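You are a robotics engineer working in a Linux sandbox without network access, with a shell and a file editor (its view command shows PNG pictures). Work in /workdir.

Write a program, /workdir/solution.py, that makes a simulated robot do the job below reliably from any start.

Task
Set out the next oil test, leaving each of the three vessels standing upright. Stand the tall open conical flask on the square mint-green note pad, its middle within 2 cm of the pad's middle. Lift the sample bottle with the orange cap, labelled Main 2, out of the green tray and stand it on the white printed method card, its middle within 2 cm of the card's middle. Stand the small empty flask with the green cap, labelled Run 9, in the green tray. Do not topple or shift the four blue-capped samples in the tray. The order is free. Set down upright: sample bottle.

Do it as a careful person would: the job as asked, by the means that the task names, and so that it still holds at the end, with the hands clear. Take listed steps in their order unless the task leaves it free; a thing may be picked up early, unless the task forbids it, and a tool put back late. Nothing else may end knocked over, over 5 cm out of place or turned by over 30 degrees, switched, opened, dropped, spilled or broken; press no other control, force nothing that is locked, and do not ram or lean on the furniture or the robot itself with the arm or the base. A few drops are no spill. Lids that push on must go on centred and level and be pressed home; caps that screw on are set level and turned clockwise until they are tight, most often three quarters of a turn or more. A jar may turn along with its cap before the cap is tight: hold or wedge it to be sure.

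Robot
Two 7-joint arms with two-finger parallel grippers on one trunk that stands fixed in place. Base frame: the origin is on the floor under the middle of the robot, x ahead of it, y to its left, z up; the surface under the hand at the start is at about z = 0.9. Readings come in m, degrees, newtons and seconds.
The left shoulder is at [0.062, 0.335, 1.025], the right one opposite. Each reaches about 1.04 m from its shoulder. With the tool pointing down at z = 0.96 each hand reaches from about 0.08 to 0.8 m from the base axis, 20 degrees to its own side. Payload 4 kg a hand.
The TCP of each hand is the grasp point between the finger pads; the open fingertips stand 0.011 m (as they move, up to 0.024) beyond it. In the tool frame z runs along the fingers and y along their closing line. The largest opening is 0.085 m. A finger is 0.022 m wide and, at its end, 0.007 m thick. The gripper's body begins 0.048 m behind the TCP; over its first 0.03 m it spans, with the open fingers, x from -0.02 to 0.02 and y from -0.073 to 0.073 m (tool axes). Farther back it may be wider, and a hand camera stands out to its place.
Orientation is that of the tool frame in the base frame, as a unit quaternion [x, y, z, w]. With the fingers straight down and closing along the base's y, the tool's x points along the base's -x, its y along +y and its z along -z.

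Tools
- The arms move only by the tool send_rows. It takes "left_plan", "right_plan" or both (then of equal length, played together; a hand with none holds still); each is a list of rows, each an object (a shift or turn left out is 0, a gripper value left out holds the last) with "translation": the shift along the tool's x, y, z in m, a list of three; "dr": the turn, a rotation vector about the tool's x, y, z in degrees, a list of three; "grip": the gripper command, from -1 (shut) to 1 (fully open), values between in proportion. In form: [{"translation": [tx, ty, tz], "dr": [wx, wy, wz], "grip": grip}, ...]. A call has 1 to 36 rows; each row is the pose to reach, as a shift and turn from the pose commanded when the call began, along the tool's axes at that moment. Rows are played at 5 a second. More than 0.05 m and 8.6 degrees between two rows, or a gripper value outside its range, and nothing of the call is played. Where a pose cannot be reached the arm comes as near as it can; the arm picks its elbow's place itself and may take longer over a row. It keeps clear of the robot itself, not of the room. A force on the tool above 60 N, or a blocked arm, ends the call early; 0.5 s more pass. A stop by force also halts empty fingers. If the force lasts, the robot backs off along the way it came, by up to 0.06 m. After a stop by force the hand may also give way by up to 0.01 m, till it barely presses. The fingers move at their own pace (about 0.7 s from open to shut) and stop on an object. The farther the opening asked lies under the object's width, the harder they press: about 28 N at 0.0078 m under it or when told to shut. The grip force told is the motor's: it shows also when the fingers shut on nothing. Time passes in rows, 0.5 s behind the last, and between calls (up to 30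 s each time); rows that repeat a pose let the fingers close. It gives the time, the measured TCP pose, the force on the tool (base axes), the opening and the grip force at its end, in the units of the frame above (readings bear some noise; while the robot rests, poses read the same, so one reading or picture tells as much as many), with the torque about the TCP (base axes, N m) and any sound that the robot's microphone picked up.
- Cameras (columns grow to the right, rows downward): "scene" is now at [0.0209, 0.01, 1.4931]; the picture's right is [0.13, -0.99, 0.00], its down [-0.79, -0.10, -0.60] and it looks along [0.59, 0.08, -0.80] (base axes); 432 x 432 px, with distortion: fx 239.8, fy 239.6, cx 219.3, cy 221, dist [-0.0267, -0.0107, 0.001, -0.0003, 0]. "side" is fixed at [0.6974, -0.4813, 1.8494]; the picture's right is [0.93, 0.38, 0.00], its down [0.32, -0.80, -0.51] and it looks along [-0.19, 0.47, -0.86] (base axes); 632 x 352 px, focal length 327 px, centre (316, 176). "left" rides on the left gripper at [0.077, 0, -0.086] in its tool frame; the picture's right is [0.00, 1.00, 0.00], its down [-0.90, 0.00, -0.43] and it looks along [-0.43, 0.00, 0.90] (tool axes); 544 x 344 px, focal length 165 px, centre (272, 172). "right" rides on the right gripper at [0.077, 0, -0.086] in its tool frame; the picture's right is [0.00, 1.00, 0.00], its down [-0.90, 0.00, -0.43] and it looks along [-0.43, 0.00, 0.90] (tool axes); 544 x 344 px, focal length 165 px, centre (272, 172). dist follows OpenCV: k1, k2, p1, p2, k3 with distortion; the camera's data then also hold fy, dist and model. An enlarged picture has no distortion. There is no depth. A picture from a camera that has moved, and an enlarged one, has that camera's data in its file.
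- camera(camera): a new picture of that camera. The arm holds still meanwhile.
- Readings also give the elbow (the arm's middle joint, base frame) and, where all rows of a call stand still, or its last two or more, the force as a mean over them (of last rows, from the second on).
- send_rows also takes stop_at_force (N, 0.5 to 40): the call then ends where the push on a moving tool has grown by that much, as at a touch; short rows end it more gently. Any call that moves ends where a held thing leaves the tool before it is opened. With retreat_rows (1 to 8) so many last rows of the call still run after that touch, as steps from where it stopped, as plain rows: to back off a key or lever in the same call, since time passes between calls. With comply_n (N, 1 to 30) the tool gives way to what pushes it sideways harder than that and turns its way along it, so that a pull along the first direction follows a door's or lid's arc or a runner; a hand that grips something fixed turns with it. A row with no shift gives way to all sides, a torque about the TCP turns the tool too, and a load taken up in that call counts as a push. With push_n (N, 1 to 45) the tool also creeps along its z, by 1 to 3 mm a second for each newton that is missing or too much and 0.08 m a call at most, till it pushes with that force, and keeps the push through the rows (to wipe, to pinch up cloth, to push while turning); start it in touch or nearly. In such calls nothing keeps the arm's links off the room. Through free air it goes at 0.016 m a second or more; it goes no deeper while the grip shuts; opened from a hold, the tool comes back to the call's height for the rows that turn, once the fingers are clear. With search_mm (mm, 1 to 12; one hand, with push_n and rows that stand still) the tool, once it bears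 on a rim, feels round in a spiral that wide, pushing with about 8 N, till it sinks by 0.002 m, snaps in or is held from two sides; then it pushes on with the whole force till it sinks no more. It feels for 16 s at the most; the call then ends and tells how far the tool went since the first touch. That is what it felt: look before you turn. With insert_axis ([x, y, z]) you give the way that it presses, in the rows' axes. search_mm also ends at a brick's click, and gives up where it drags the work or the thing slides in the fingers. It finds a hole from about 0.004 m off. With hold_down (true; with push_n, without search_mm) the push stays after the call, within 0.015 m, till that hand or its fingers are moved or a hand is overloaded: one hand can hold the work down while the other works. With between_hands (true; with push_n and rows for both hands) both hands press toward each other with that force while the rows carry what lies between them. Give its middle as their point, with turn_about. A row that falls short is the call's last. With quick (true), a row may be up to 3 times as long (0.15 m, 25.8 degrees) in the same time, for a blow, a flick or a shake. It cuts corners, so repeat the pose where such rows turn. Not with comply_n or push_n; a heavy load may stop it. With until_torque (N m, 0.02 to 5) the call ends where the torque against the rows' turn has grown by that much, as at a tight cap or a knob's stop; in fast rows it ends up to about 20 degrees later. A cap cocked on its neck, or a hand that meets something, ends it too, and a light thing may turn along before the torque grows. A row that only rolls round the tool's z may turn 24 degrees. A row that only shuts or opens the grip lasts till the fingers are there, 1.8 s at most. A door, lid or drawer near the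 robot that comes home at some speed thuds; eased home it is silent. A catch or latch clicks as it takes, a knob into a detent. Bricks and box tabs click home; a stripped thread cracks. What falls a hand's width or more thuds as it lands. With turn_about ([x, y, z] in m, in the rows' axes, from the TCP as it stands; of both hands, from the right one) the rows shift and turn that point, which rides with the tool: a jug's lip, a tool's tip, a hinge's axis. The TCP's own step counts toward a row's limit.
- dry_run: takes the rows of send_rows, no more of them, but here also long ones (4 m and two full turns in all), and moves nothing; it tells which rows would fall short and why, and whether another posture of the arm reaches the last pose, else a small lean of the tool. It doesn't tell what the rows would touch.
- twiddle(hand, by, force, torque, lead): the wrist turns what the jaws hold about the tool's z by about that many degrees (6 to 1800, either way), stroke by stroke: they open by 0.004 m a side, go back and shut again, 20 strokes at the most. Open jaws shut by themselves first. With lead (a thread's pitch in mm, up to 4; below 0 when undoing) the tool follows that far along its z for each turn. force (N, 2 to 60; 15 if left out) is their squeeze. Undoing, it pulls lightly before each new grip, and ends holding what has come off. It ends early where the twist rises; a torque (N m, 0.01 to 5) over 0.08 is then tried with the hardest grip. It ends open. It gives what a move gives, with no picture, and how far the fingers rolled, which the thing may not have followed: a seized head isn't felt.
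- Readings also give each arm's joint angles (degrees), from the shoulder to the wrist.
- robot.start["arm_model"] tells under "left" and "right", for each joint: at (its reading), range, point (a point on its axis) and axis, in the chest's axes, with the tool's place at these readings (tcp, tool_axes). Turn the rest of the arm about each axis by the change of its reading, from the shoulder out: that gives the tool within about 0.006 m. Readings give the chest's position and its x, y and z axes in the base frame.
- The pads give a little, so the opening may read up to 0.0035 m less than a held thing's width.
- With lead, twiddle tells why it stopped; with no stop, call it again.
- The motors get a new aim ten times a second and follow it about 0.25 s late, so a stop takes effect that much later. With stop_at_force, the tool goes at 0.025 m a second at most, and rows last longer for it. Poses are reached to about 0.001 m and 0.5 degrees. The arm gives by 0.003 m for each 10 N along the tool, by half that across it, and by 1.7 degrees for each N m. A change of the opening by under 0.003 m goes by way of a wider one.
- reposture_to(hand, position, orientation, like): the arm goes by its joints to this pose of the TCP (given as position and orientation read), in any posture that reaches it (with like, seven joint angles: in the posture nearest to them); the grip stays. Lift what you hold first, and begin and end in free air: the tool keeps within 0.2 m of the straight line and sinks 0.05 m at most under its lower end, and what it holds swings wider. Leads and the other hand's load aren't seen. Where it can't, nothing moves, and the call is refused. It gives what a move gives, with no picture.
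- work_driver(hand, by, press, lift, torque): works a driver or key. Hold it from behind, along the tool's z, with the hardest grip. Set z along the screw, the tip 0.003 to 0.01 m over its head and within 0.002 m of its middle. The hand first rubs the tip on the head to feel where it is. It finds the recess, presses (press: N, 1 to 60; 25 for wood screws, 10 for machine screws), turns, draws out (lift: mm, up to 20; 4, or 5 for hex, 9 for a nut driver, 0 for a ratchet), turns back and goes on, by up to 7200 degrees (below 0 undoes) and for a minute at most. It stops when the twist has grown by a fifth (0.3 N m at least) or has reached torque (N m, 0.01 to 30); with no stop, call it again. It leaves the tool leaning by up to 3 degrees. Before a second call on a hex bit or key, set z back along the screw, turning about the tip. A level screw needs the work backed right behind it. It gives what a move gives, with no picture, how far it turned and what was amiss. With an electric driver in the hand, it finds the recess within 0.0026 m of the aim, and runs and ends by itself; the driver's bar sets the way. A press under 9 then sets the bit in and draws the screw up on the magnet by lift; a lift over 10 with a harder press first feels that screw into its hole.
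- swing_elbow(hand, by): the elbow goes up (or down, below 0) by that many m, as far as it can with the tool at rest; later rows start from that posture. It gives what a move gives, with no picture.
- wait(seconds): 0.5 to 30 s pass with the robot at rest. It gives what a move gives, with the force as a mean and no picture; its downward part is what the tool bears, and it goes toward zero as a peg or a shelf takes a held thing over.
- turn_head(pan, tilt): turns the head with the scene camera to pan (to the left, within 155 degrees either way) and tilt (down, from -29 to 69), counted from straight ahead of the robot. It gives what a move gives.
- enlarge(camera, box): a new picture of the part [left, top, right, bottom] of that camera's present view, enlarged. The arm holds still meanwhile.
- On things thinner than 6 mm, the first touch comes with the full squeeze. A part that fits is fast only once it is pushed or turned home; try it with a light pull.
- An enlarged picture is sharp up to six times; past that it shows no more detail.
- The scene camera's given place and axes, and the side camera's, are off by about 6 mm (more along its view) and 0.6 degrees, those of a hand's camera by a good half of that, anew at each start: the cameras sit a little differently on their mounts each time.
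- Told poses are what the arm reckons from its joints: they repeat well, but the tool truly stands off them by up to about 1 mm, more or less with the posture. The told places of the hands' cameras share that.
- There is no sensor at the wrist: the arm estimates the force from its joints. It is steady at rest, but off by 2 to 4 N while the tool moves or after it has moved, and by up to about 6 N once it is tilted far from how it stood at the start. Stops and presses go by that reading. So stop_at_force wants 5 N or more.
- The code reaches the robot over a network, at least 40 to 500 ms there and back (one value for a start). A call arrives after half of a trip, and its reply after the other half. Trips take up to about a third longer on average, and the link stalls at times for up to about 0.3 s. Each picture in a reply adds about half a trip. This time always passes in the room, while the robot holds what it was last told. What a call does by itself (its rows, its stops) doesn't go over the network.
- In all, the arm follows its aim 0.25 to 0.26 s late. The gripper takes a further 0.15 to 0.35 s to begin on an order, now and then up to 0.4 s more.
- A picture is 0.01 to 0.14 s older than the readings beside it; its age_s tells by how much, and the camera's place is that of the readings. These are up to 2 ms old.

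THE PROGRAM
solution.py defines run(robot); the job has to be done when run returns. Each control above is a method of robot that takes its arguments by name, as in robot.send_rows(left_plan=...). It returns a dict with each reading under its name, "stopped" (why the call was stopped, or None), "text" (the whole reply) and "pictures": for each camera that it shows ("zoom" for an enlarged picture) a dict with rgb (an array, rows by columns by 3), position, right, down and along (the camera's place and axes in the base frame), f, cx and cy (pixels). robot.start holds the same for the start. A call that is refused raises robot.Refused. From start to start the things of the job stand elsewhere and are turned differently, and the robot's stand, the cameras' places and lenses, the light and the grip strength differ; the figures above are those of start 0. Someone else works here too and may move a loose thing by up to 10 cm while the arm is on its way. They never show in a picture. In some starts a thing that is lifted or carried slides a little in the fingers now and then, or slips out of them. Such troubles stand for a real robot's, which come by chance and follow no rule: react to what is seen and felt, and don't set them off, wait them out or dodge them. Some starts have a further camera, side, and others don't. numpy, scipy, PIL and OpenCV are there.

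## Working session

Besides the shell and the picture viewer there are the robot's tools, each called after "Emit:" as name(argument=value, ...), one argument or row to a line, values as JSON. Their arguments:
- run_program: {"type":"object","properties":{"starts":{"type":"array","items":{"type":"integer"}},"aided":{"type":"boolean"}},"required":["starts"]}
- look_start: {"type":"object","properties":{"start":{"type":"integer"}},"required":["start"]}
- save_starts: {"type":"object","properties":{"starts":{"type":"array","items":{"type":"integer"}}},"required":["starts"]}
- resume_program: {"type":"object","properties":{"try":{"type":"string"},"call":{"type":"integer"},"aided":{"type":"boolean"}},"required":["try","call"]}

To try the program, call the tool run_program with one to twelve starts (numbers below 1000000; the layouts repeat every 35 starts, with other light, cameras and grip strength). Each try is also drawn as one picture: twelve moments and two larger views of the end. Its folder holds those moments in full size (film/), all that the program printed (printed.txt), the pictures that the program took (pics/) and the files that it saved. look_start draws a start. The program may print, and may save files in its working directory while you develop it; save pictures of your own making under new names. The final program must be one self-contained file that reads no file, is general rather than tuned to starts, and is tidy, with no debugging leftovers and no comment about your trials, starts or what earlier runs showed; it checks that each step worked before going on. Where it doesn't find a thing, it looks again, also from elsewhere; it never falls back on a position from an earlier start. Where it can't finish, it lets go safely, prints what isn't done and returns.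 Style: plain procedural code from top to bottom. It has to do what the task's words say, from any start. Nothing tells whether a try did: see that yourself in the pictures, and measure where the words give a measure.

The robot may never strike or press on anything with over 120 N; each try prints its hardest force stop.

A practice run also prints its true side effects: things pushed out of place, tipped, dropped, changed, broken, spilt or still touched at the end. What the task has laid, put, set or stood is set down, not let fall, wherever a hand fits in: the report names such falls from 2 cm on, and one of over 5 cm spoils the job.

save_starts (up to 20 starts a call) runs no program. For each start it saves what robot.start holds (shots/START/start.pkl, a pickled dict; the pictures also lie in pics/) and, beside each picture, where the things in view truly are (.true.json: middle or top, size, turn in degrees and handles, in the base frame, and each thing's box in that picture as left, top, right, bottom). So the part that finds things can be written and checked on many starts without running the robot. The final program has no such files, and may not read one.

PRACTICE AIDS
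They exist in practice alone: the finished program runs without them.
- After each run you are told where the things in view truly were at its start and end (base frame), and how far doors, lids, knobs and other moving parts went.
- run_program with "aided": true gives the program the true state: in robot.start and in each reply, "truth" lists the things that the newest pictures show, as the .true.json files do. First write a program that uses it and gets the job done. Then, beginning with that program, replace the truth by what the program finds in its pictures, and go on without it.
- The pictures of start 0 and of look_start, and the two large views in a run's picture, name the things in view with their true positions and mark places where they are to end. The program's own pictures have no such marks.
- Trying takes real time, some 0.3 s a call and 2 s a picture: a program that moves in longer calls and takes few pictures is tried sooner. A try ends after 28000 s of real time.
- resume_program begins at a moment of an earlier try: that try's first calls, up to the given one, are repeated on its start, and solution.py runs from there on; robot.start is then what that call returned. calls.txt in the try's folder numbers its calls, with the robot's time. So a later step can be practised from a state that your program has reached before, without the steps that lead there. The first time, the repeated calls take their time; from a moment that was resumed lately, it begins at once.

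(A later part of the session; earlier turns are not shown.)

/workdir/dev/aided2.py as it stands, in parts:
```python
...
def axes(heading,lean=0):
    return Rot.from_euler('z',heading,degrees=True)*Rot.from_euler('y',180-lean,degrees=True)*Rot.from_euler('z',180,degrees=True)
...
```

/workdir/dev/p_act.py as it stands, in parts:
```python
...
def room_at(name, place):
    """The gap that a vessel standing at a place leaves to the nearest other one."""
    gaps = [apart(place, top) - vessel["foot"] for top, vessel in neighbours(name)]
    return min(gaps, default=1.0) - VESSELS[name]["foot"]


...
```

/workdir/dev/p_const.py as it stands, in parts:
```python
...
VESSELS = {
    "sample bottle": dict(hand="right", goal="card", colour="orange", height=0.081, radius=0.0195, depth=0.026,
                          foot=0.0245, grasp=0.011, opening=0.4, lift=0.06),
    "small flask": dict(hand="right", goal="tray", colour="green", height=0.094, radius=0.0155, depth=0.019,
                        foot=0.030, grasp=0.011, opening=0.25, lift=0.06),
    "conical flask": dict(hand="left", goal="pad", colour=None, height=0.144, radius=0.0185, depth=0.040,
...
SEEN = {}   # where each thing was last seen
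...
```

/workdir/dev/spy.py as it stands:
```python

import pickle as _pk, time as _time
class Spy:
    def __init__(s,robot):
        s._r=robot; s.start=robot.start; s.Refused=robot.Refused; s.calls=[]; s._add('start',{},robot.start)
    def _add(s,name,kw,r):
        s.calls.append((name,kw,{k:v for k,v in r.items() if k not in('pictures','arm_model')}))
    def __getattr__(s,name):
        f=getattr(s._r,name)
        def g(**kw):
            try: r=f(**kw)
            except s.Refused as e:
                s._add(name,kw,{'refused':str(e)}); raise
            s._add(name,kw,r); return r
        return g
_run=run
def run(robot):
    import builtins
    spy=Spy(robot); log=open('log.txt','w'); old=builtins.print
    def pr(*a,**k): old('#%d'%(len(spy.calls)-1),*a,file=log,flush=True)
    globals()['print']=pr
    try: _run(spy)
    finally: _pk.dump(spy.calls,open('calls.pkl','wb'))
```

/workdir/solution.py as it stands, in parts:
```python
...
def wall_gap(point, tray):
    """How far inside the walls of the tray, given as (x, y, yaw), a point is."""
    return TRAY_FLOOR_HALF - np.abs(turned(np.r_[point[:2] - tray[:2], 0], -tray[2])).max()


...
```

```bash
cd /workdir/dev && cat mk.sh && wc -l p_*.py && cat p_const.py p_see.py
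```

```text
#!/bin/sh
cd /workdir/dev
cat p_const.py p_see.py p_act.py > prog.py
if [ "$1" = final ]; then cp prog.py ../solution.py; else cat prog.py trace.py $1 spy.py > ../solution.py; fi
python -m pyflakes prog.py 2>/dev/null || python -m py_compile prog.py
  441 p_act.py
   72 p_const.py
  301 p_see.py
  814 total
"""Sets out the oil test: sample bottle onto the card, small flask into the tray, conical flask onto the pad."""
import cv2
import numpy as np
from scipy.optimize import least_squares
from scipy.spatial.transform import Rotation

# Heights in the base frame, and sizes, in metres.
BENCH = 0.900
TRAY_FLOOR = BENCH + 0.003
TRAY_RIM = BENCH + 0.037
PAD_TOP = BENCH + 0.008
PAD_HALF = 0.038
CARD_HALF = (0.0625, 0.044)
TRAY_FLOOR_HALF = 0.096
UP = np.array([0.0, 0.0, 1.0])

# height: foot to top; radius and depth: of the cap or neck; foot: radius of the body; grasp: how far under its top
# the vessel is held; opening: the grip command that clears it; lift: the least height at which it is carried.
VESSELS = {
    "sample bottle": dict(hand="right", goal="card", colour="orange", height=0.081, radius=0.0195, depth=0.026,
                          foot=0.0245, grasp=0.011, opening=0.4, lift=0.06),
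    "small flask": dict(hand="right", goal="tray", colour="green", height=0.094, radius=0.0155, depth=0.019,
                        foot=0.030, grasp=0.011, opening=0.25, lift=0.06),
    "conical flask": dict(hand="left", goal="pad", colour=None, height=0.144, radius=0.0185, depth=0.040,
                          foot=0.042, grasp=0.029, opening=0.8, lift=0.045),
}

# level: the height at which a goal shows; size: from its middle to a corner.
GOALS = {
    "card": dict(level=BENCH, size=0.06),
    "tray": dict(level=TRAY_RIM, size=0.17),
    "pad": dict(level=PAD_TOP, size=0.055),
}

# Hue range in degrees, least saturation, least value and least product of the two, after white balance.
COLOURS = {
    "orange": (15, 48, 0.50, 0.18, 0.20),
    "green": (114, 142, 0.38, 0.10, 0),
    "tray": (80, 112, 0.28, 0.08, 0),
    "mint": (135, 180, 0.15, 0.15, 0),
    "mint under glass": (90, 190, 0.07, 0.12, 0),
    "blue": (216, 255, 0.28, 0.10, 0),
}

# ready and rest: place, heading and lean of the tool; joints: an elbow-out posture for the ready pose; lean: the
# least one used; turns: headings to try, counted from the line out of the shoulder; lookouts: bench points to search
# round, chosen so that the hand stays clear of the tall apparatus at the back left.
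HANDS = {
    "left": dict(shoulder=(0.062, 0.335, 1.025), ready=((0.33, 0.30, 1.19), 240, 0), rest=((0.33, 0.30, 1.19), 240, 0),
                 joints=[-80, 19, -113, 84, 18, 103, 90], lean=0, turns=(-110, -20, -65, 0),
                 lookouts=[(0.35, 0.26), (0.35, 0.08), (0.35, 0.42), (0.35, -0.10), (0.43, 0.18), (0.26, 0.18)]),
    "right": dict(shoulder=(0.062, -0.335, 1.025), ready=((0.54, -0.30, 1.19), 10, 25), rest=((0.40, -0.52, 1.18), 0, 15),
                  joints=[-56, 23, -88, 78, 31, 76, -18], lean=25, turns=range(0, 130, 10),
                  lookouts=[(0.66, -0.24), (0.42, -0.24), (0.84, -0.24), (0.46, -0.06), (0.55, -0.42)]),
}
WRIST = 0.3194          # from the wrist's centre to the TCP
REACH = (0.31, 0.728)   # least and greatest distance from the shoulder to the wrist's centre
VIEW_HEIGHT = 1.16      # of the TCP while the hand looks at the bench
GRASP_DEPTH = 0.010     # how far beyond the TCP a vessel's axis is held
CLEARANCE = 0.028       # under a carried vessel; enough for a slide in the fingers
NARROW = 0.02           # how far round its likely place a closer look seeks a thing
TOLERANCE = 0.011       # between a vessel's middle and that of its card or pad

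NOW = {}    # the newest readings
SEEN = {}   # where each thing was last seen
HOLD = {}   # how the vessel in the hand is held, and where it came from


class Trouble(Exception):
    """A step did not work."""


# ---------------------------------------------------------------- geometry

def circle(count):
    angles = np.arange(count) * 2 * np.pi / count
    return np.stack([np.cos(angles), np.sin(angles), np.zeros(count)], -1)


def turned(points, yaw):
    return Rotation.from_rotvec(yaw * UP).apply(points)


def apart(a, b):
    """Level distance between two points."""
    return float(np.hypot(a[0] - b[0], a[1] - b[1]))


def wall_gap(point, tray):
    """How far inside the walls of the tray, given as (x, y, yaw), a point is."""
    return TRAY_FLOOR_HALF - np.abs(turned(np.r_[point[:2] - tray[:2], 0], -tray[2])).max()


def cylinder(top, radius, depth):
    rim = circle(40) * radius + top
    return np.vstack([rim, rim - depth * UP])


def tray_shape(tray):
    """The tray's rim, with two bowed sides and round corners, and its foot."""
    quarter = np.array([[0.127, 0.0], [0.126, 0.04], [0.124, 0.075], [0.120, 0.105], [0.116, 0.117],
                        [0.108, 0.124], [0.097, 0.127], [0.095, 0.11]])
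    quarter = np.c_[quarter, [TRAY_RIM] * 7 + [BENCH]]
    corners = np.vstack([quarter * [x, y, 1] for x in (1, -1) for y in (1, -1)])
    return turned(corners, tray[2]) + [tray[0], tray[1], 0]


def pad_shape(pad):
    corners = turned(circle(4) * PAD_HALF * np.sqrt(2), pad[2]) + [pad[0], pad[1], BENCH]
    return np.vstack([corners, corners + (PAD_TOP - BENCH) * UP])


# ---------------------------------------------------------------- pictures

def project(pic, points):
    """Pixel indices (column, row) of points in the base frame."""
    d = np.asarray(points, float) - pic["position"]
    depth = np.maximum(d @ pic["along"], 1e-3)
    x, y = d @ pic["right"] / depth, d @ pic["down"] / depth
    if pic.get("dist") is not None:
        k1, k2, p1, p2, k3 = pic["dist"]
        r2 = np.minimum(x * x + y * y, 2.5)
        gain = 1 + r2 * (k1 + r2 * (k2 + r2 * k3))
        x, y = (x * gain + 2 * p1 * x * y + p2 * (r2 + 2 * x * x),
                y * gain + 2 * p2 * x * y + p1 * (r2 + 2 * y * y))
    return np.stack([pic["cx"] - 0.5 + pic["f"] * x, pic["cy"] - 0.5 + pic.get("fy", pic["f"]) * y], -1)


def point_at_height(pic, pixel, z):
    """Roughly where a pixel's ray comes down to the height z, or None."""
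    ray = (pic["along"] + pic["right"] * (pixel[0] + 0.5 - pic["cx"]) / pic["f"]
           + pic["down"] * (pixel[1] + 0.5 - pic["cy"]) / pic["f"])
    if ray[2] > -0.2 or pic["position"][2] < z + 0.02:
        return None
    return pic["position"] + ray * (z - pic["position"][2]) / ray[2]


def pixel_size(pic, point):
    return max((np.asarray(point) - pic["position"]) @ pic["along"], 0.02) / pic["f"]


def white_of(rgb):
    """The colour cast of a picture, from its bright, nearly grey pixels."""
    pixels = rgb[::2, ::2].reshape(-1, 3).astype(float)
    high, low = pixels.max(1), pixels.min(1)
    grey = pixels[(high < 245) & (low > 70) & (high - low < 0.33 * high)]
    if len(grey) < 200:
        return np.ones(3)
    return np.median(grey / grey.mean(1, keepdims=True), 0)


def balanced(rgb, white):
    """Colours without their cast; glare stays white."""
    return np.float32(np.minimum(rgb * (white.max() / white), 255))


def plan_view(pic, middle, half, step):
    """The level square round a point as seen from above: its colours, where it is in view, and its points."""
    ticks = np.arange(-round(half / step), round(half / step) + 1) * step
    grid = np.asarray(middle) + np.stack(np.broadcast_arrays(-ticks[:, None], -ticks[None, :], 0.0), -1)
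    pixels = np.float32(project(pic, grid))
    rgb = cv2.GaussianBlur(np.float32(pic["rgb"]), (0, 0), max(0.4, 0.45 * step / pixel_size(pic, middle)))
    rgb = np.maximum(cv2.remap(rgb, pixels[..., 0], pixels[..., 1], cv2.INTER_CUBIC), 0)
    rows, columns = pic["rgb"].shape[:2]
    return rgb, ((pixels > 2) & (pixels < [columns - 3, rows - 3])).all(-1), grid


def peaks(scores, grid):
    """(point, score) of the three best separate places on a map."""
    found = []
    for _ in range(3):
        best = np.unravel_index(scores.argmax(), scores.shape)
        found.append((grid[best], float(scores[best])))
        scores = np.where(np.linalg.norm(grid - grid[best], axis=-1) < NARROW, -1, scores)
    return found


def patches(pic, colour, solid):
    """Outline pixels of each patch of a colour, the largest first: solid ones only, or with their gaps closed."""
    rgb = cv2.GaussianBlur(balanced(pic["rgb"], pic["white"]) / 255, (0, 0), 0.7)
    hue, saturation, value = cv2.split(cv2.cvtColor(rgb, cv2.COLOR_RGB2HSV))
    low, high, *least = COLOURS[colour]
    mask = np.uint8((hue > low) & (hue < high) & (np.dstack([saturation, value, saturation * value]) > least).all(-1))
    speck = 5 if pic["f"] > 400 else 3
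    mask = cv2.morphologyEx(mask, cv2.MORPH_OPEN, cv2.getStructuringElement(cv2.MORPH_ELLIPSE, (speck, speck)))
    if not solid:
        mask = cv2.morphologyEx(mask, cv2.MORPH_CLOSE, np.ones((2 * int(pic["f"] / 70) + 3,) * 2, np.uint8))
    outlines = cv2.findContours(mask, cv2.RETR_EXTERNAL, cv2.CHAIN_APPROX_NONE)[0]
    outlines = sorted((o[:, 0] for o in outlines if len(o) > 10), key=cv2.contourArea, reverse=True)[:14]
    return [o for o in outlines if not solid or mask[cv2.fillPoly(np.zeros_like(mask), [o], 1) > 0].mean() > 0.8]


def overhang(pic, outline, corners):
    """By how many pixels a solid's silhouette stands out over an outline, in 32 directions."""
    directions = circle(32)[:, :2].T
    return (project(pic, corners) @ directions).max(0) - (outline @ directions).max(0) - 0.3


def fit_outline(pic, outline, shape, guess):
    """Moves a solid, shape(values) -> corners, till its silhouette is the outline; gives values and misses in m."""
    scale = pixel_size(pic, shape(guess).mean(0))
    hull = cv2.convexHull(outline)[:, 0]

    def misses(values):
        return overhang(pic, hull, shape(values)) * scale

    values = least_squares(misses, guess, x_scale=0.01, max_nfev=12).x
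    values = least_squares(misses, values, loss="cauchy", f_scale=max(0.0007, scale), x_scale=0.01, max_nfev=20).x
    return values, np.abs(misses(values))


# ---------------------------------------------------------------- finding things in a picture

def find_caps(pic, colour, vessel, z, free_height=False):
    """(middle of the top, miss) of each upright cap of this colour and size at the height z, the best first.

    The glass under a cap may mirror its colour, so the cap is allowed to look deeper than it is.
    """
    def shape(values):
        return cylinder(np.r_[values[1:], z][:3], vessel["radius"], vessel["depth"] + np.clip(values[0], 0, 0.03))

    found = []
    for outline in patches(pic, colour, solid=True):
        guess = point_at_height(pic, outline.mean(0), z - vessel["depth"] / 2)
        if guess is None:
            continue
        scale = pixel_size(pic, guess)
        area = cv2.contourArea(cv2.convexHull(outline)) * scale ** 2
        if 0.4 < area / (np.pi * vessel["radius"] ** 2) < 4:
            values, misses = fit_outline(pic, outline, shape, np.r_[0.01, guess if free_height else guess[:2]])
            if np.percentile(misses, 70) < 0.003 + 0.8 * scale:
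                found.append((np.r_[values[1:], z][:3], np.percentile(misses, 70)))
    return sorted(found, key=lambda item: item[1])


def find_samples(pic, tray):
    """(top, vessel of the same build) of each blue-capped sample in the tray."""
    found = [(miss, top, vessel) for vessel in (VESSELS["sample bottle"], VESSELS["small flask"])
             for top, miss in find_caps(pic, "blue", vessel, TRAY_FLOOR + vessel["height"])]
    samples = []
    for _, top, vessel in sorted(found, key=lambda item: item[0]):
        if wall_gap(top, tray) > -0.01 and all(apart(top, other) > 0.03 for other, _ in samples):
            samples.append((top, vessel))
    return samples


def find_square(pic, thing, colours, shape, slack):
    """(x, y, yaw) of the tray or the pad, or None. Where it was last seen, a part of its outline is enough."""
    outlines = [outline for colour in colours for outline in patches(pic, colour, solid=False)[:3]]
    for outline in outlines:
        guess = point_at_height(pic, cv2.minAreaRect(outline)[0], GOALS[thing]["level"])
        if guess is None:
            continue
        fits = [fit_outline(pic, outline, shape, np.r_[guess[:2], yaw]) for yaw in np.radians([0, 30, 60, 90, 135])]
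        place, misses = min(fits, key=lambda fit: np.minimum(fit[1], 0.01).mean())
        if np.percentile(misses, 70) < slack + 1.5 * pixel_size(pic, guess):
            return place
    if thing in SEEN:
        corners = shape(SEEN[thing])
        for outline in outlines:
            if np.percentile(np.abs(overhang(pic, outline, corners)), 30) * pixel_size(pic, corners.mean(0)) < slack:
                return SEEN[thing]
    return None


def card_print(step, degrees):
    """The card's border, heading and three lines of print as a square picture of ink, and the area that it covers."""
    half = round(0.08 / step) * 4
    across, down = np.meshgrid(*[np.arange(-half - 1.5, half + 2) * step / 4] * 2)
    c, s = np.cos(np.radians(degrees)), np.sin(np.radians(degrees))
    u, v = c * across + s * down, c * down - s * across
    edge = np.maximum(np.abs(u) - CARD_HALF[0], np.abs(v) - CARD_HALF[1])
    ink = 1.2 * (np.abs(edge) < 0.0007)
    for left, right, line, size in ((-0.053, 0.0185, -0.022, 0.005), (-0.046, 0.056, 0.0003, 0.002),
                                    (-0.046, 0.0285, 0.0148, 0.0023), (-0.046, 0.0555, 0.029, 0.0022)):
        ink += (u > left) & (u < right) & (np.abs(v - line) < size)
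    size = (half // 2 + 1,) * 2
    ink = cv2.GaussianBlur(cv2.resize(np.float32(ink), size, interpolation=cv2.INTER_AREA), (0, 0), 0.0012 / step)
    area = cv2.resize(np.float32(edge < 0.003), size, interpolation=cv2.INTER_NEAREST)
    return ink * area, area


def ink_map(pic, middle, half, step):
    """Fine dark marks on the bench, where they could show (not in glare or under a thing), and the map's points."""
    bottle = VESSELS["sample bottle"]
    pic = dict(pic, rgb=pic["rgb"].copy())
    for top, _ in find_caps(pic, "orange", bottle, BENCH + bottle["height"])[:1]:
        body = cylinder(top - 0.02 * UP, bottle["foot"] + 0.002, bottle["height"] - 0.02)
        cv2.fillConvexPoly(pic["rgb"], cv2.convexHull(np.int32(project(pic, body))), 0)
    rgb, inside, grid = plan_view(pic, middle, half, step / 4)
    stroke = np.ones((9, 9), np.uint8)
    grey = rgb[..., pic["white"].argmin()]
    paper = cv2.morphologyEx(grey, cv2.MORPH_CLOSE, stroke)
    soft = cv2.blur(balanced(rgb, pic["white"]), (5, 5))
    plain = np.uint8(inside & (soft.max(-1) > 70) & (soft.min(-1) > 0.75 * soft.max(-1)))
    glare = cv2.erode(grey, np.ones((11, 11), np.uint8)) > 249
    shown = np.float32(cv2.erode(cv2.morphologyEx(plain, cv2.MORPH_CLOSE, stroke), stroke) * ~glare)
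    ink = np.float32(np.clip((paper - grey) / (paper + 10) - 0.02, 0, 0.12)) * shown
    ink = cv2.GaussianBlur(ink, (0, 0), 0.0015 * 4 / step) * shown
    return ink[::4, ::4].copy(), shown[::4, ::4].copy(), grid[::4, ::4]


def find_cards(pic, middle, half):
    """(middle, likeness) of the best matches for the method card's print within half of a point."""
    step = 0.002
    ink, shown, grid = ink_map(pic, middle, half + 0.08, step)
    best = -1
    for degrees in range(0, 360, 3):
        marks, area = card_print(step, degrees)
        count, ink_sum, ink_squares, mark_sum, mark_squares, both = (
            cv2.matchTemplate(image, pattern, cv2.TM_CCORR) for image, pattern in
            ((shown, area), (ink, area), (ink ** 2, area), (shown, marks), (shown, marks ** 2), (ink, marks)))
        count = np.maximum(count, 1)
        spread = np.maximum(ink_squares - ink_sum ** 2 / count, 0) + count * 0.002 ** 2
        spread *= np.maximum(mark_squares - mark_sum ** 2 / count, 1)
        best = np.maximum(best, (both - ink_sum * mark_sum / count) / np.sqrt(spread) * (count / area.sum()) ** 0.3)
    reach = len(marks) // 2
    return peaks(best, grid[reach:-reach, reach:-reach])


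def least_likeness(place):
    """Near to where the card was last seen, a weaker match will do: the bottle may hide much of it."""
    return min(0.6, 0.33 + 8 * apart(place, SEEN["card"])) if "card" in SEEN else 0.6


def find_rims(pic, middle, half):
    """(middle, score) of the likeliest glass rims within half of a point, at that point's height.

    The score, from 0 to 1, tells how much of a ring of the conical flask's size is lined by edges that run along it.
    """
    step = 0.0005
    reach = round(0.02 / step)
    rgb, inside, grid = plan_view(pic, middle, half + reach * step, step)
    shade = np.log(cv2.GaussianBlur(rgb.mean(-1), (0, 0), 0.7) + 25)
    slope = (cv2.Sobel(shade, cv2.CV_32F, 1, 0) + 1j * cv2.Sobel(shade, cv2.CV_32F, 0, 1)) / 8
    faint = 0.03 * min(1.0, step / pixel_size(pic, middle) + 0.2)
    lines = slope ** 2 / (np.abs(slope) ** 2 + faint ** 2) * inside
    ticks = np.arange(-reach, reach + 1) * step
    offset = ticks[None, :] + 1j * ticks[:, None]
    band = np.exp(-((np.abs(offset) - 0.0171) / 0.0022) ** 4)
    ring = band * np.exp(2j * np.angle(offset)) / band.sum()
    scores = sum(cv2.matchTemplate(np.float32(part(lines)), np.float32(part(ring)), cv2.TM_CCORR)
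                 for part in (np.real, np.imag))
    return peaks(scores, grid[reach:-reach, reach:-reach])


def find(pic, thing, middle, half):
    """Places within half of a point where a picture shows a thing; a wide search also gives doubtful ones."""
    wide = half > NARROW
    if thing == "tray":
        found = [find_square(pic, thing, ["tray"], tray_shape, 0.007)]
    elif thing == "pad":
        found = [find_square(pic, thing, ["mint", "mint under glass"], pad_shape, 0.003)]
    elif thing == "card":
        found = [place for place, likeness in find_cards(pic, middle, half)
                 if likeness > (0.35 if wide else least_likeness(place))]
    elif thing == "conical flask":
        found = [top for top, score in find_rims(pic, middle, half) if score > (0.2 if wide else 0.42)]
    else:
        found = [top for top, _ in find_caps(pic, VESSELS[thing]["colour"], VESSELS[thing], middle[2])]
    return [place for place in found if place is not None and apart(place, middle) < 1.5 * half]


def find_sag(pic, name, top):
    """How far under that point the top of the held vessel shows, or None."""
    vessel = VESSELS[name]
    if vessel["colour"]:
        caps = find_caps(pic, vessel["colour"], vessel, top[2], free_height=True)
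        return next((top[2] - cap[2] for cap, _ in caps if apart(cap, top) < 0.02), None)
    score, sag = max((find_rims(pic, top - sag * UP, 0.002)[0][1], sag) for sag in np.arange(-0.01, 0.045, 0.002))
    return sag if score > 0.3 else None
```

```bash
cd /workdir/dev && cat p_act.py
```

```text
# ---------------------------------------------------------------- moving the arms

def pose(hand):
    return np.array(NOW[hand + "_position"], float), Rotation.from_quat(NOW[hand + "_orientation"])


def facing(heading, lean):
    """The tool's orientation with its camera on the side of heading and its fingers leaning that way from plumb."""
    return Rotation.from_euler("ZYZ", [heading, 180 - lean, 180], degrees=True)


def follow(robot, hand, poses, grip=None, step=0.03, **options):
    """Takes the tool through (position, orientation) pairs on straight lines; returns why it stopped, or None."""
    path = [pose(hand)]
    for position, tool in poses:
        shift, turn = position - path[-1][0], (path[-1][1].inv() * tool).as_rotvec()
        count = int(np.ceil(max(1, np.linalg.norm(shift) / step, np.degrees(np.linalg.norm(turn)) / 7)))
        path += [(path[-1][0] + shift * share, path[-1][1] * Rotation.from_rotvec(turn * share))
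                 for share in np.arange(1, count + 1) / count]
    for first in range(1, len(path), 36):
        origin, axes = pose(hand)
        rows = [{"translation": axes.inv().apply(position - origin).tolist(),
                 "dr": (axes.inv() * tool).as_rotvec(degrees=True).tolist()} for position, tool in path[first:first + 36]]
        if grip is not None:
            rows[0]["grip"] = grip
        NOW.update(robot.send_rows(**{hand + "_plan": rows}, **options))
        if NOW["stopped"]:
            break
    return NOW["stopped"]


def move(robot, hand, poses, **options):
    """Follows the poses and makes sure that the tool got to the last one."""
    stopped = follow(robot, hand, poses, **options)
    position, tool = pose(hand)
    if np.linalg.norm(position - poses[-1][0]) > 0.012 or (tool.inv() * poses[-1][1]).magnitude() > np.radians(4):
        raise Trouble(f"the {hand} hand fell short: {stopped}")


def set_grip(robot, hand, grip):
    NOW.update(robot.send_rows(**{hand + "_plan": [{"grip": grip}]}))


def get_ready(robot, hand):
    """Raises the empty hand and brings the arm into its elbow-out posture."""
    place, heading, lean = HANDS[hand]["ready"]
    position, tool = pose(hand)
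    follow(robot, hand, [(np.r_[position[:2], max(position[2], 1.09)], tool),
                         (np.r_[min(position[0], place[0] + 0.07), position[1], place[2]], tool)])
    try:
        NOW.update(robot.reposture_to(hand=hand, position=list(place), like=HANDS[hand]["joints"],
                                      orientation=facing(heading, lean).as_quat().tolist()))
    except robot.Refused:
        follow(robot, hand, [(np.array(place), facing(heading, lean))])


def rest(robot, hand):
    """Takes the empty hand out of the way."""
    place, heading, lean = HANDS[hand]["rest"]
    if np.linalg.norm(pose(hand)[0] - place) > 0.02:
        follow(robot, hand, [(np.array(place), facing(heading, lean))], grip=1)


def tools_for(hand, lean, points, back, spare=0.0):
    """Orientations of this lean in which the arm can hold its TCP back from each of the points, the handiest first."""
    shoulder = np.array(HANDS[hand]["shoulder"])
    outward = np.degrees(np.arctan2(points[0][1] - shoulder[1], points[0][0] - shoulder[0]))
    tools = []
    for turn in HANDS[hand]["turns"]:
        tool = facing(outward + turn, lean)
        spans = np.linalg.norm(np.array(points) - (back + WRIST) * tool.apply(UP) - shoulder, axis=1)
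        if REACH[0] < spans.min() and spans.max() < REACH[1] - spare:
            tools.append(tool)
    return tools


# ---------------------------------------------------------------- looking

def close_up(robot, camera, middle, half):
    """An enlarged picture of the level square round a point."""
    whole = dict(robot.camera(camera=camera)["pictures"][camera])
    whole["white"] = white_of(whole["rgb"])
    corners = project(whole, middle + half * circle(12))
    limits = whole["rgb"].shape[1::-1]
    low, high = np.clip(corners.min(0) - 5, 0, limits), np.clip(corners.max(0) + 5, 0, limits)
    if (high - low).min() < 16:
        return whole
    box = np.r_[low, high].astype(int).tolist()
    return dict(robot.enlarge(camera=camera, box=box)["pictures"]["zoom"], white=whole["white"])


def top_at(name, place):
    """The middle of a vessel's top when it stands at a place."""
    ground = BENCH
    if "tray" in SEEN and wall_gap(place, SEEN["tray"]) > 0:
        ground = TRAY_FLOOR
    elif "pad" in SEEN and apart(place, SEEN["pad"]) < PAD_HALF:
        ground = PAD_TOP
    return np.r_[place[:2], ground + VESSELS[name]["height"]]


def look(robot, camera, thing, near, half):
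    """Where a camera sees a thing within half of a place, or None; what a wide look shows, a narrow one confirms."""
    if thing in GOALS:
        middle, size = np.r_[near[:2], GOALS[thing]["level"]], GOALS[thing]["size"]
    else:
        middle, size = top_at(thing, near), VESSELS[thing]["radius"] + 0.01
    for place in find(close_up(robot, camera, middle, half + size), thing, middle, half):
        if half > NARROW:
            place = look(robot, camera, thing, place, NARROW)
        if place is not None:
            SEEN[thing] = place if thing in GOALS else top_at(thing, place)
            return SEEN[thing]
    return None


def view(robot, hand, place, attempt):
    """Points the empty hand at a place on the bench from well above; each attempt takes another side."""
    aim = np.r_[place[:2], BENCH]
    for lean in range(HANDS[hand]["lean"], 55):
        back = (VIEW_HEIGHT - BENCH) / np.cos(np.radians(lean))
        tools = tools_for(hand, lean, [aim], back, spare=0.015)[:3]
        if len(tools) > attempt % 3:
            tool = tools[attempt % 3]
            move(robot, hand, [(aim - back * tool.apply(UP), tool)], grip=1)
            return
    raise Trouble("its place is out of reach")


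def glimpse(robot, thing):
    """Seeks a coloured thing that is not known yet with the head's camera."""
    if thing not in SEEN and thing not in ("card", "conical flask"):
        look(robot, "scene", thing, (0.55, 0.0), 0.5)


def locate(robot, hand, thing, attempt):
    """Finds a thing with the hand's camera: where it was last seen, else from one lookout after another."""
    glimpse(robot, thing)
    aims = list(np.roll(HANDS[hand]["lookouts"], -attempt, axis=0))
    if thing in SEEN:
        aims.insert(0, SEEN[thing])
    for aim in aims:
        view(robot, hand, aim, attempt)
        if look(robot, hand, thing, aim, 0.13) is None:
            continue
        if thing in GOALS and apart(SEEN[thing], aim) > 0.05:
            view(robot, hand, SEEN[thing], attempt)
            look(robot, hand, thing, SEEN[thing], NARROW)
        return SEEN[thing]
    raise Trouble(f"the {thing} is not to be seen")


def survey_tray(robot, attempt):
    """Finds the tray, the four blue-capped samples in it, and the sample bottle if that is there too."""
    tray = locate(robot, "right", "tray", attempt)
    pic = close_up(robot, "right", np.r_[tray[:2], TRAY_RIM + 0.04], 0.13)
    samples = find_samples(pic, tray)
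    if len(samples) < 4:
        raise Trouble("not all of the blue-capped samples are to be seen")
    SEEN["samples"] = samples
    for top in find(pic, "sample bottle", top_at("sample bottle", tray), 0.12)[:1]:
        SEEN["sample bottle"] = top_at("sample bottle", top)


def neighbours(name):
    """(top, vessel) of every other vessel that has been seen."""
    return SEEN.get("samples", []) + [(SEEN[other], VESSELS[other]) for other in VESSELS if other != name and other in SEEN]


def room_at(name, place):
    """The gap that a vessel standing at a place leaves to the nearest other one."""
    gaps = [apart(place, top) - vessel["foot"] for top, vessel in neighbours(name)]
    return min(gaps, default=1.0) - VESSELS[name]["foot"]


def free_spot(name):
    """The place in the tray where a vessel keeps farthest from the walls and from the others."""
    tray = SEEN["tray"]
    ticks = np.arange(-0.066, 0.067, 0.002)
    places = turned([(x, y, 0) for x in ticks for y in ticks], tray[2])[:, :2] + tray[:2]
    spot = max(places, key=lambda place: min(room_at(name, place), wall_gap(place, tray) - VESSELS[name]["foot"] + 0.003))
    if room_at(name, spot) < 0.005:
        raise Trouble("there is no room in the tray")
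    return spot


def inspect_goal(robot, name, attempt):
    """Looks at a vessel's goal. Returns where its top has to go, or None if it stands there."""
    hand, goal = VESSELS[name]["hand"], VESSELS[name]["goal"]
    if goal == "tray" or (goal == "card" and "samples" not in SEEN):
        survey_tray(robot, attempt)
    if goal == "tray":
        top = look(robot, hand, name, SEEN["tray"], 0.1)
        return None if top is not None and wall_gap(top, SEEN["tray"]) > 0 else top_at(name, free_spot(name))
    place = locate(robot, hand, goal, attempt)
    top = look(robot, hand, name, place, NARROW)
    return None if top is not None and apart(top, place) < TOLERANCE else top_at(name, place)


# ---------------------------------------------------------------- handling the vessels

def carry_path(name, start, goal):
    """Places for a vessel's top on its way: clear of the tray, and round the other vessels if a slight bow will do."""
    vessel = VESSELS[name]
    obstacles = [(top, other["radius"]) for top, other in neighbours(name)]
    if "tray" in SEEN:
        obstacles.append((np.r_[SEEN["tray"][:2], TRAY_RIM], GOALS["tray"]["size"]))
    length = apart(start, goal) + 1e-6
    shares = np.linspace(0, 1, int(length / 0.015) + 2)[:, None]
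    paths = []
    for bow in np.linspace(-0.06, 0.06, 25):
        path = start + shares * (goal - start) + bow * np.sin(np.pi * shares) * np.cross(UP, goal - start) / length
        feet = np.full(len(path), BENCH + vessel["lift"])
        for top, radius in obstacles:
            over = np.linalg.norm(path[:, :2] - top[:2], axis=1) < radius + vessel["foot"] + 0.014
            feet[over] = np.maximum(feet[over], top[2] + CLEARANCE)
        feet = np.minimum(np.maximum.accumulate(feet), np.maximum.accumulate(feet[::-1])[::-1])  # no dips on the way
        path[:, 2] = (feet - 1.5 * length * np.abs(shares - shares.T)).max(1) + vessel["height"]
        paths.append((feet.max() + 0.4 * abs(bow), path))
    return min(paths, key=lambda item: item[0])[1]


def grasp_tools(name, lean, tops, spare=0.0):
    """Orientations in which the hand can hold a vessel with its top at each of these places."""
    vessel = VESSELS[name]
    return tools_for(vessel["hand"], lean, np.array(tops) - vessel["grasp"] * UP, GRASP_DEPTH, spare)


def least_lean(name, top, goal):
    """The hand keeps one lean from pick to set-down, so that the vessel stays upright: the least that reaches."""
    path = carry_path(name, top, goal)
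    for lean in range(HANDS[VESSELS[name]["hand"]]["lean"], 56):
        if grasp_tools(name, lean, [top, path[0]], 0.008) and grasp_tools(name, lean, [goal, *path[:-6:-1]], 0.008):
            return lean
    raise Trouble("it or its goal is out of reach")


def approach(position, tool):
    """The poses that lead to a grasp: back from it, just over the vessel (twice, for two looks), and round it."""
    over = position + 0.045 * UP
    return [(over - 0.07 * tool.apply(UP), tool), (over, tool), (over, tool), (position, tool)]


def reach_for(robot, name, goal, attempt):
    """Brings the open fingers round a vessel, looking after each step and starting anew when it has been moved.

    Returns the hand's lean and the vessel's top as seen from above.
    """
    vessel = VESSELS[name]
    hand = vessel["hand"]
    glimpse(robot, name)
    top = last = SEEN[name] if name in SEEN else locate(robot, hand, name, attempt)
    stage = 0
    for _ in range(24):
        if stage == 0:
            lean = least_lean(name, top, goal)
            tools = grasp_tools(name, lean, [top, carry_path(name, top, goal)[0]])[:3]
            tool = tools[attempt % len(tools)]
        poses = approach(top - vessel["grasp"] * UP - GRASP_DEPTH * tool.apply(UP), tool)
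        guard = {"stop_at_force": 12} if stage == 3 else {}
        move(robot, hand, [poses[stage]], grip=vessel["opening"], **guard)
        seen = look(robot, hand, name, last, NARROW)
        if seen is not None and apart(seen, last) < (0.012, 0.006, 0.003, 0.007)[stage]:
            if stage == 3:
                return lean, top
            top, last, stage = seen if stage == 0 else top, seen, stage + 1
            continue
        if stage > 0:
            move(robot, hand, poses[stage - 1::-1])
        seen = look(robot, hand, name, last, 0.11)
        top = last = seen if seen is not None else locate(robot, hand, name, attempt)
        stage = 0
    raise Trouble("it does not stay in one place")


def holding(name):
    vessel = VESSELS[name]
    return abs(NOW[vessel["hand"] + "_gripper_width"] - 2 * vessel["radius"]) < 0.007


def held_top(name):
    """Where the top of the held vessel is, unless it has slid."""
    position, tool = pose(VESSELS[name]["hand"])
    return position + tool.apply(HOLD["offset"])


def grasp(robot, name, lean, top):
    """Shuts the fingers on a vessel and notes how it sits in them: they have centred it along their closing line."""
    hand = VESSELS[name]["hand"]
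    set_grip(robot, hand, -1)
    if not holding(name):
        raise Trouble("the fingers missed it")
    position, tool = pose(hand)
    pic = close_up(robot, hand, top, 0.045)
    closing = tool.apply([0, 1, 0])
    for seen in find(pic, name, top, 0.012)[:1]:
        top = top + closing * ((seen - top) @ closing)
    HOLD.update(source=top, lean=lean, offset=tool.inv().apply(top - position), level=find_sag(pic, name, top), sag=0.0)


def check_hold(robot, name):
    """Makes sure that the vessel is still in the hand, and sees how far it has slid; False if that doesn't show."""
    if not holding(name):
        raise Trouble("it slipped out of the fingers")
    top = held_top(name)
    sag = find_sag(close_up(robot, VESSELS[name]["hand"], top - 0.01 * UP, 0.045), name, top)
    if sag is None or HOLD["level"] is None:
        return False
    HOLD["sag"] = max(0.0, sag - HOLD["level"])
    return True


def carry(robot, name, goal):
    """Carries the held vessel, upright, to just over a place."""
    hand = VESSELS[name]["hand"]
    path = carry_path(name, held_top(name), goal) + HOLD["sag"] * UP
    tool = pose(hand)[1]
    ends = grasp_tools(name, HOLD["lean"], [goal, *path[:-6:-1] - HOLD["sag"] * UP])
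    if not ends:
        raise Trouble("its goal is out of reach")
    turn = (ends[0] * tool.inv()).as_rotvec() if apart(path[0], goal) > 0.03 else np.zeros(3)
    tools = [Rotation.from_rotvec(turn * share) * tool for share in np.linspace(0, 1, len(path))]
    follow(robot, hand, [(top - tool.apply(HOLD["offset"]), tool) for top, tool in zip(path, tools)], step=0.02)
    check_hold(robot, name)
    if apart(held_top(name), goal) > 0.006:
        raise Trouble(f"the {hand} hand fell short: {NOW['stopped']}")


def recheck_goal(robot, name, goal):
    """With the vessel held over its goal: that goal as it now lies."""
    hand, thing = VESSELS[name]["hand"], VESSELS[name]["goal"]
    if thing == "tray":
        tray = SEEN[thing]
        if look(robot, hand, thing, tray, NARROW) is None or apart(SEEN[thing], tray) > 0.015:
            raise Trouble("the tray is no longer where it was")
        return goal
    for camera, error in ((hand, 0.005), ("scene", 0.035)):
        place = look(robot, camera, thing, goal, 0.1)
        if place is not None:
            return top_at(name, place) if apart(place, goal) > error else goal
    return goal


def lower(robot, name, goal):
    """Lowers the held vessel till it is felt to stand."""
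    hand = VESSELS[name]["hand"]
    tool = pose(hand)[1]
    standing = goal - tool.apply(HOLD["offset"])
    for force in (6, 6, 7, 8, 10):
        before = pose(hand)[0][2]
        follow(robot, hand, [(standing - 0.008 * UP, tool)], stop_at_force=force)
        if not holding(name):
            raise Trouble("it slipped out of the fingers")
        height = pose(hand)[0][2]
        if height < standing[2] + 0.004:
            return
        if height > before - 0.002:
            break
    if height - standing[2] > (HOLD["sag"] + 0.012 if check_hold(robot, name) else 0.035):
        raise Trouble("something is under it")


def release(robot, name):
    """Opens the fingers and draws the hand up and back."""
    vessel = VESSELS[name]
    if HOLD:
        SEEN[name] = top_at(name, held_top(name))
        HOLD.clear()
    set_grip(robot, vessel["hand"], vessel["opening"])
    position, tool = pose(vessel["hand"])
    if position[2] < BENCH + vessel["height"] + 0.05:
        follow(robot, vessel["hand"], approach(position, tool)[1::-1], step=0.02)


def transfer(robot, name, goal, attempt):
    """Picks a vessel up and stands it at its goal."""
    grasp(robot, name, *reach_for(robot, name, goal, attempt))
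    carry(robot, name, HOLD["source"])
    if HOLD["sag"] > 0.011 and attempt < 3:
        raise Trouble("it slid in the fingers")
    for _ in range(3):
        carry(robot, name, goal)
        now = recheck_goal(robot, name, goal)
        if apart(now, goal) < 0.001:
            break
        goal = now
    lower(robot, name, goal)
    release(robot, name)


def let_go(robot, name):
    """After trouble: stands a vessel that is still held where it came from, and frees the hand."""
    hand = VESSELS[name]["hand"]
    if HOLD and holding(name):
        try:
            carry(robot, name, HOLD["source"])
            lower(robot, name, HOLD["source"])
        except Trouble:
            if holding(name):
                position, tool = pose(hand)
                drop = held_top(name)[2] - VESSELS[name]["height"] - BENCH
                follow(robot, hand, [(position - drop * UP, tool)], stop_at_force=8)
    release(robot, name)


def set_out(robot, name):
    """Works on one vessel till it is seen standing at its goal; returns whether it is."""
    hand = VESSELS[name]["hand"]
    rest(robot, "left" if hand == "right" else "right")
    attempt = 0
    for rounds_left in range(6, -1, -1):
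        try:
            goal = inspect_goal(robot, name, attempt)
            if goal is None:
                return True
            if rounds_left:
                transfer(robot, name, goal, attempt)
        except (Trouble, robot.Refused) as trouble:
            print(f"{name}: {trouble}")
            attempt += 1
            let_go(robot, name)
            get_ready(robot, hand)
    return False


def run(robot):
    NOW.update(robot.start)
    SEEN.clear()
    HOLD.clear()
    for hand in HANDS:
        get_ready(robot, hand)
    NOW.update(robot.turn_head(pan=-5, tilt=48))
    for name in VESSELS:
        set_out(robot, name)
    undone = [name for name in reversed(VESSELS) if not set_out(robot, name)]
    for hand in HANDS:
        rest(robot, hand)
    for name in undone:
        print(f"Not done: the {name} does not stand at the {VESSELS[name]['goal']}.")
    if not undone:
        print("All three vessels are set out.")
```

```bash
cd /workdir/dev && awk 'length>120{print FILENAME": "FNR": "length}' p_*.py; ./mk.sh final; grep -n -i -E "truth|spy|trace|pickle|open\(|start [0-9]|debug" ../solution.py; wc -l ../solution.py; python - <<'E'
import re
s=open('/workdir/solution.py').read()
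for n in re.findall(r'^(?:def |class )?([A-Za-z_]+)(?:\(| =)',s,flags=re.M):
    if len(re.findall(r'\b'+n+r'\b',s))<2: print('unused',n)
E
```

```text
p_act.py: 23: 122
p_act.py: 167: 124
p_act.py: 181: 122
p_const.py: 52: 122
814 ../solution.py
```

```bash
cd /workdir/dev && python - <<'E'
s=open('p_act.py').read()
s=s.replace('''        rows = [{"translation": axes.inv().apply(position - origin).tolist(),
                 "dr": (axes.inv() * tool).as_rotvec(degrees=True).tolist()} for position, tool in path[first:first + 36]]
''','''        rows = [{"translation": axes.inv().apply(position - origin).tolist(),
                 "dr": (axes.inv() * tool).as_rotvec(degrees=True).tolist()}
                for position, tool in path[first:first + 36]]
''')
s=s.replace('''    return SEEN.get("samples", []) + [(SEEN[other], VESSELS[other]) for other in VESSELS if other != name and other in SEEN]
''','''    others = [(SEEN[other], VESSELS[other]) for other in VESSELS if other != name and other in SEEN]
    return SEEN.get("samples", []) + others
''')
s=s.replace('''    spot = max(places, key=lambda place: min(room_at(name, place), wall_gap(place, tray) - VESSELS[name]["foot"] + 0.003))
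''','''    foot = VESSELS[name]["foot"]
    spot = max(places, key=lambda place: min(room_at(name, place), wall_gap(place, tray) - foot + 0.003))
''')
open('p_act.py','w').write(s)
s=open('p_const.py').read()
old=s[s.index('HANDS = {'):s.index('WRIST =')]
new='''HANDS = {
    "left": dict(shoulder=(0.062, 0.335, 1.025), joints=[-80, 19, -113, 84, 18, 103, 90],
                 ready=((0.33, 0.30, 1.19), 240, 0), rest=((0.33, 0.30, 1.19), 240, 0),
                 lean=0, turns=(-110, -20, -65, 0),
                 lookouts=[(0.35, 0.26), (0.35, 0.08), (0.35, 0.42), (0.35, -0.10), (0.43, 0.18), (0.26, 0.18)]),
    "right": dict(shoulder=(0.062, -0.335, 1.025), joints=[-56, 23, -88, 78, 31, 76, -18],
                  ready=((0.54, -0.30, 1.19), 10, 25), rest=((0.40, -0.52, 1.18), 0, 15),
                  lean=25, turns=range(0, 130, 10),
                  lookouts=[(0.66, -0.24), (0.42, -0.24), (0.84, -0.24), (0.46, -0.06), (0.55, -0.42)]),
}
'''
s=s.replace(old,new)
open('p_const.py','w').write(s)
E
awk 'length>120{print FILENAME": "FNR": "length}' p_*.py; ./mk.sh final; wc -l ../solution.py; cp ../solution.py /workdir/dev/final_v1.py
```

```text
819 ../solution.py
```

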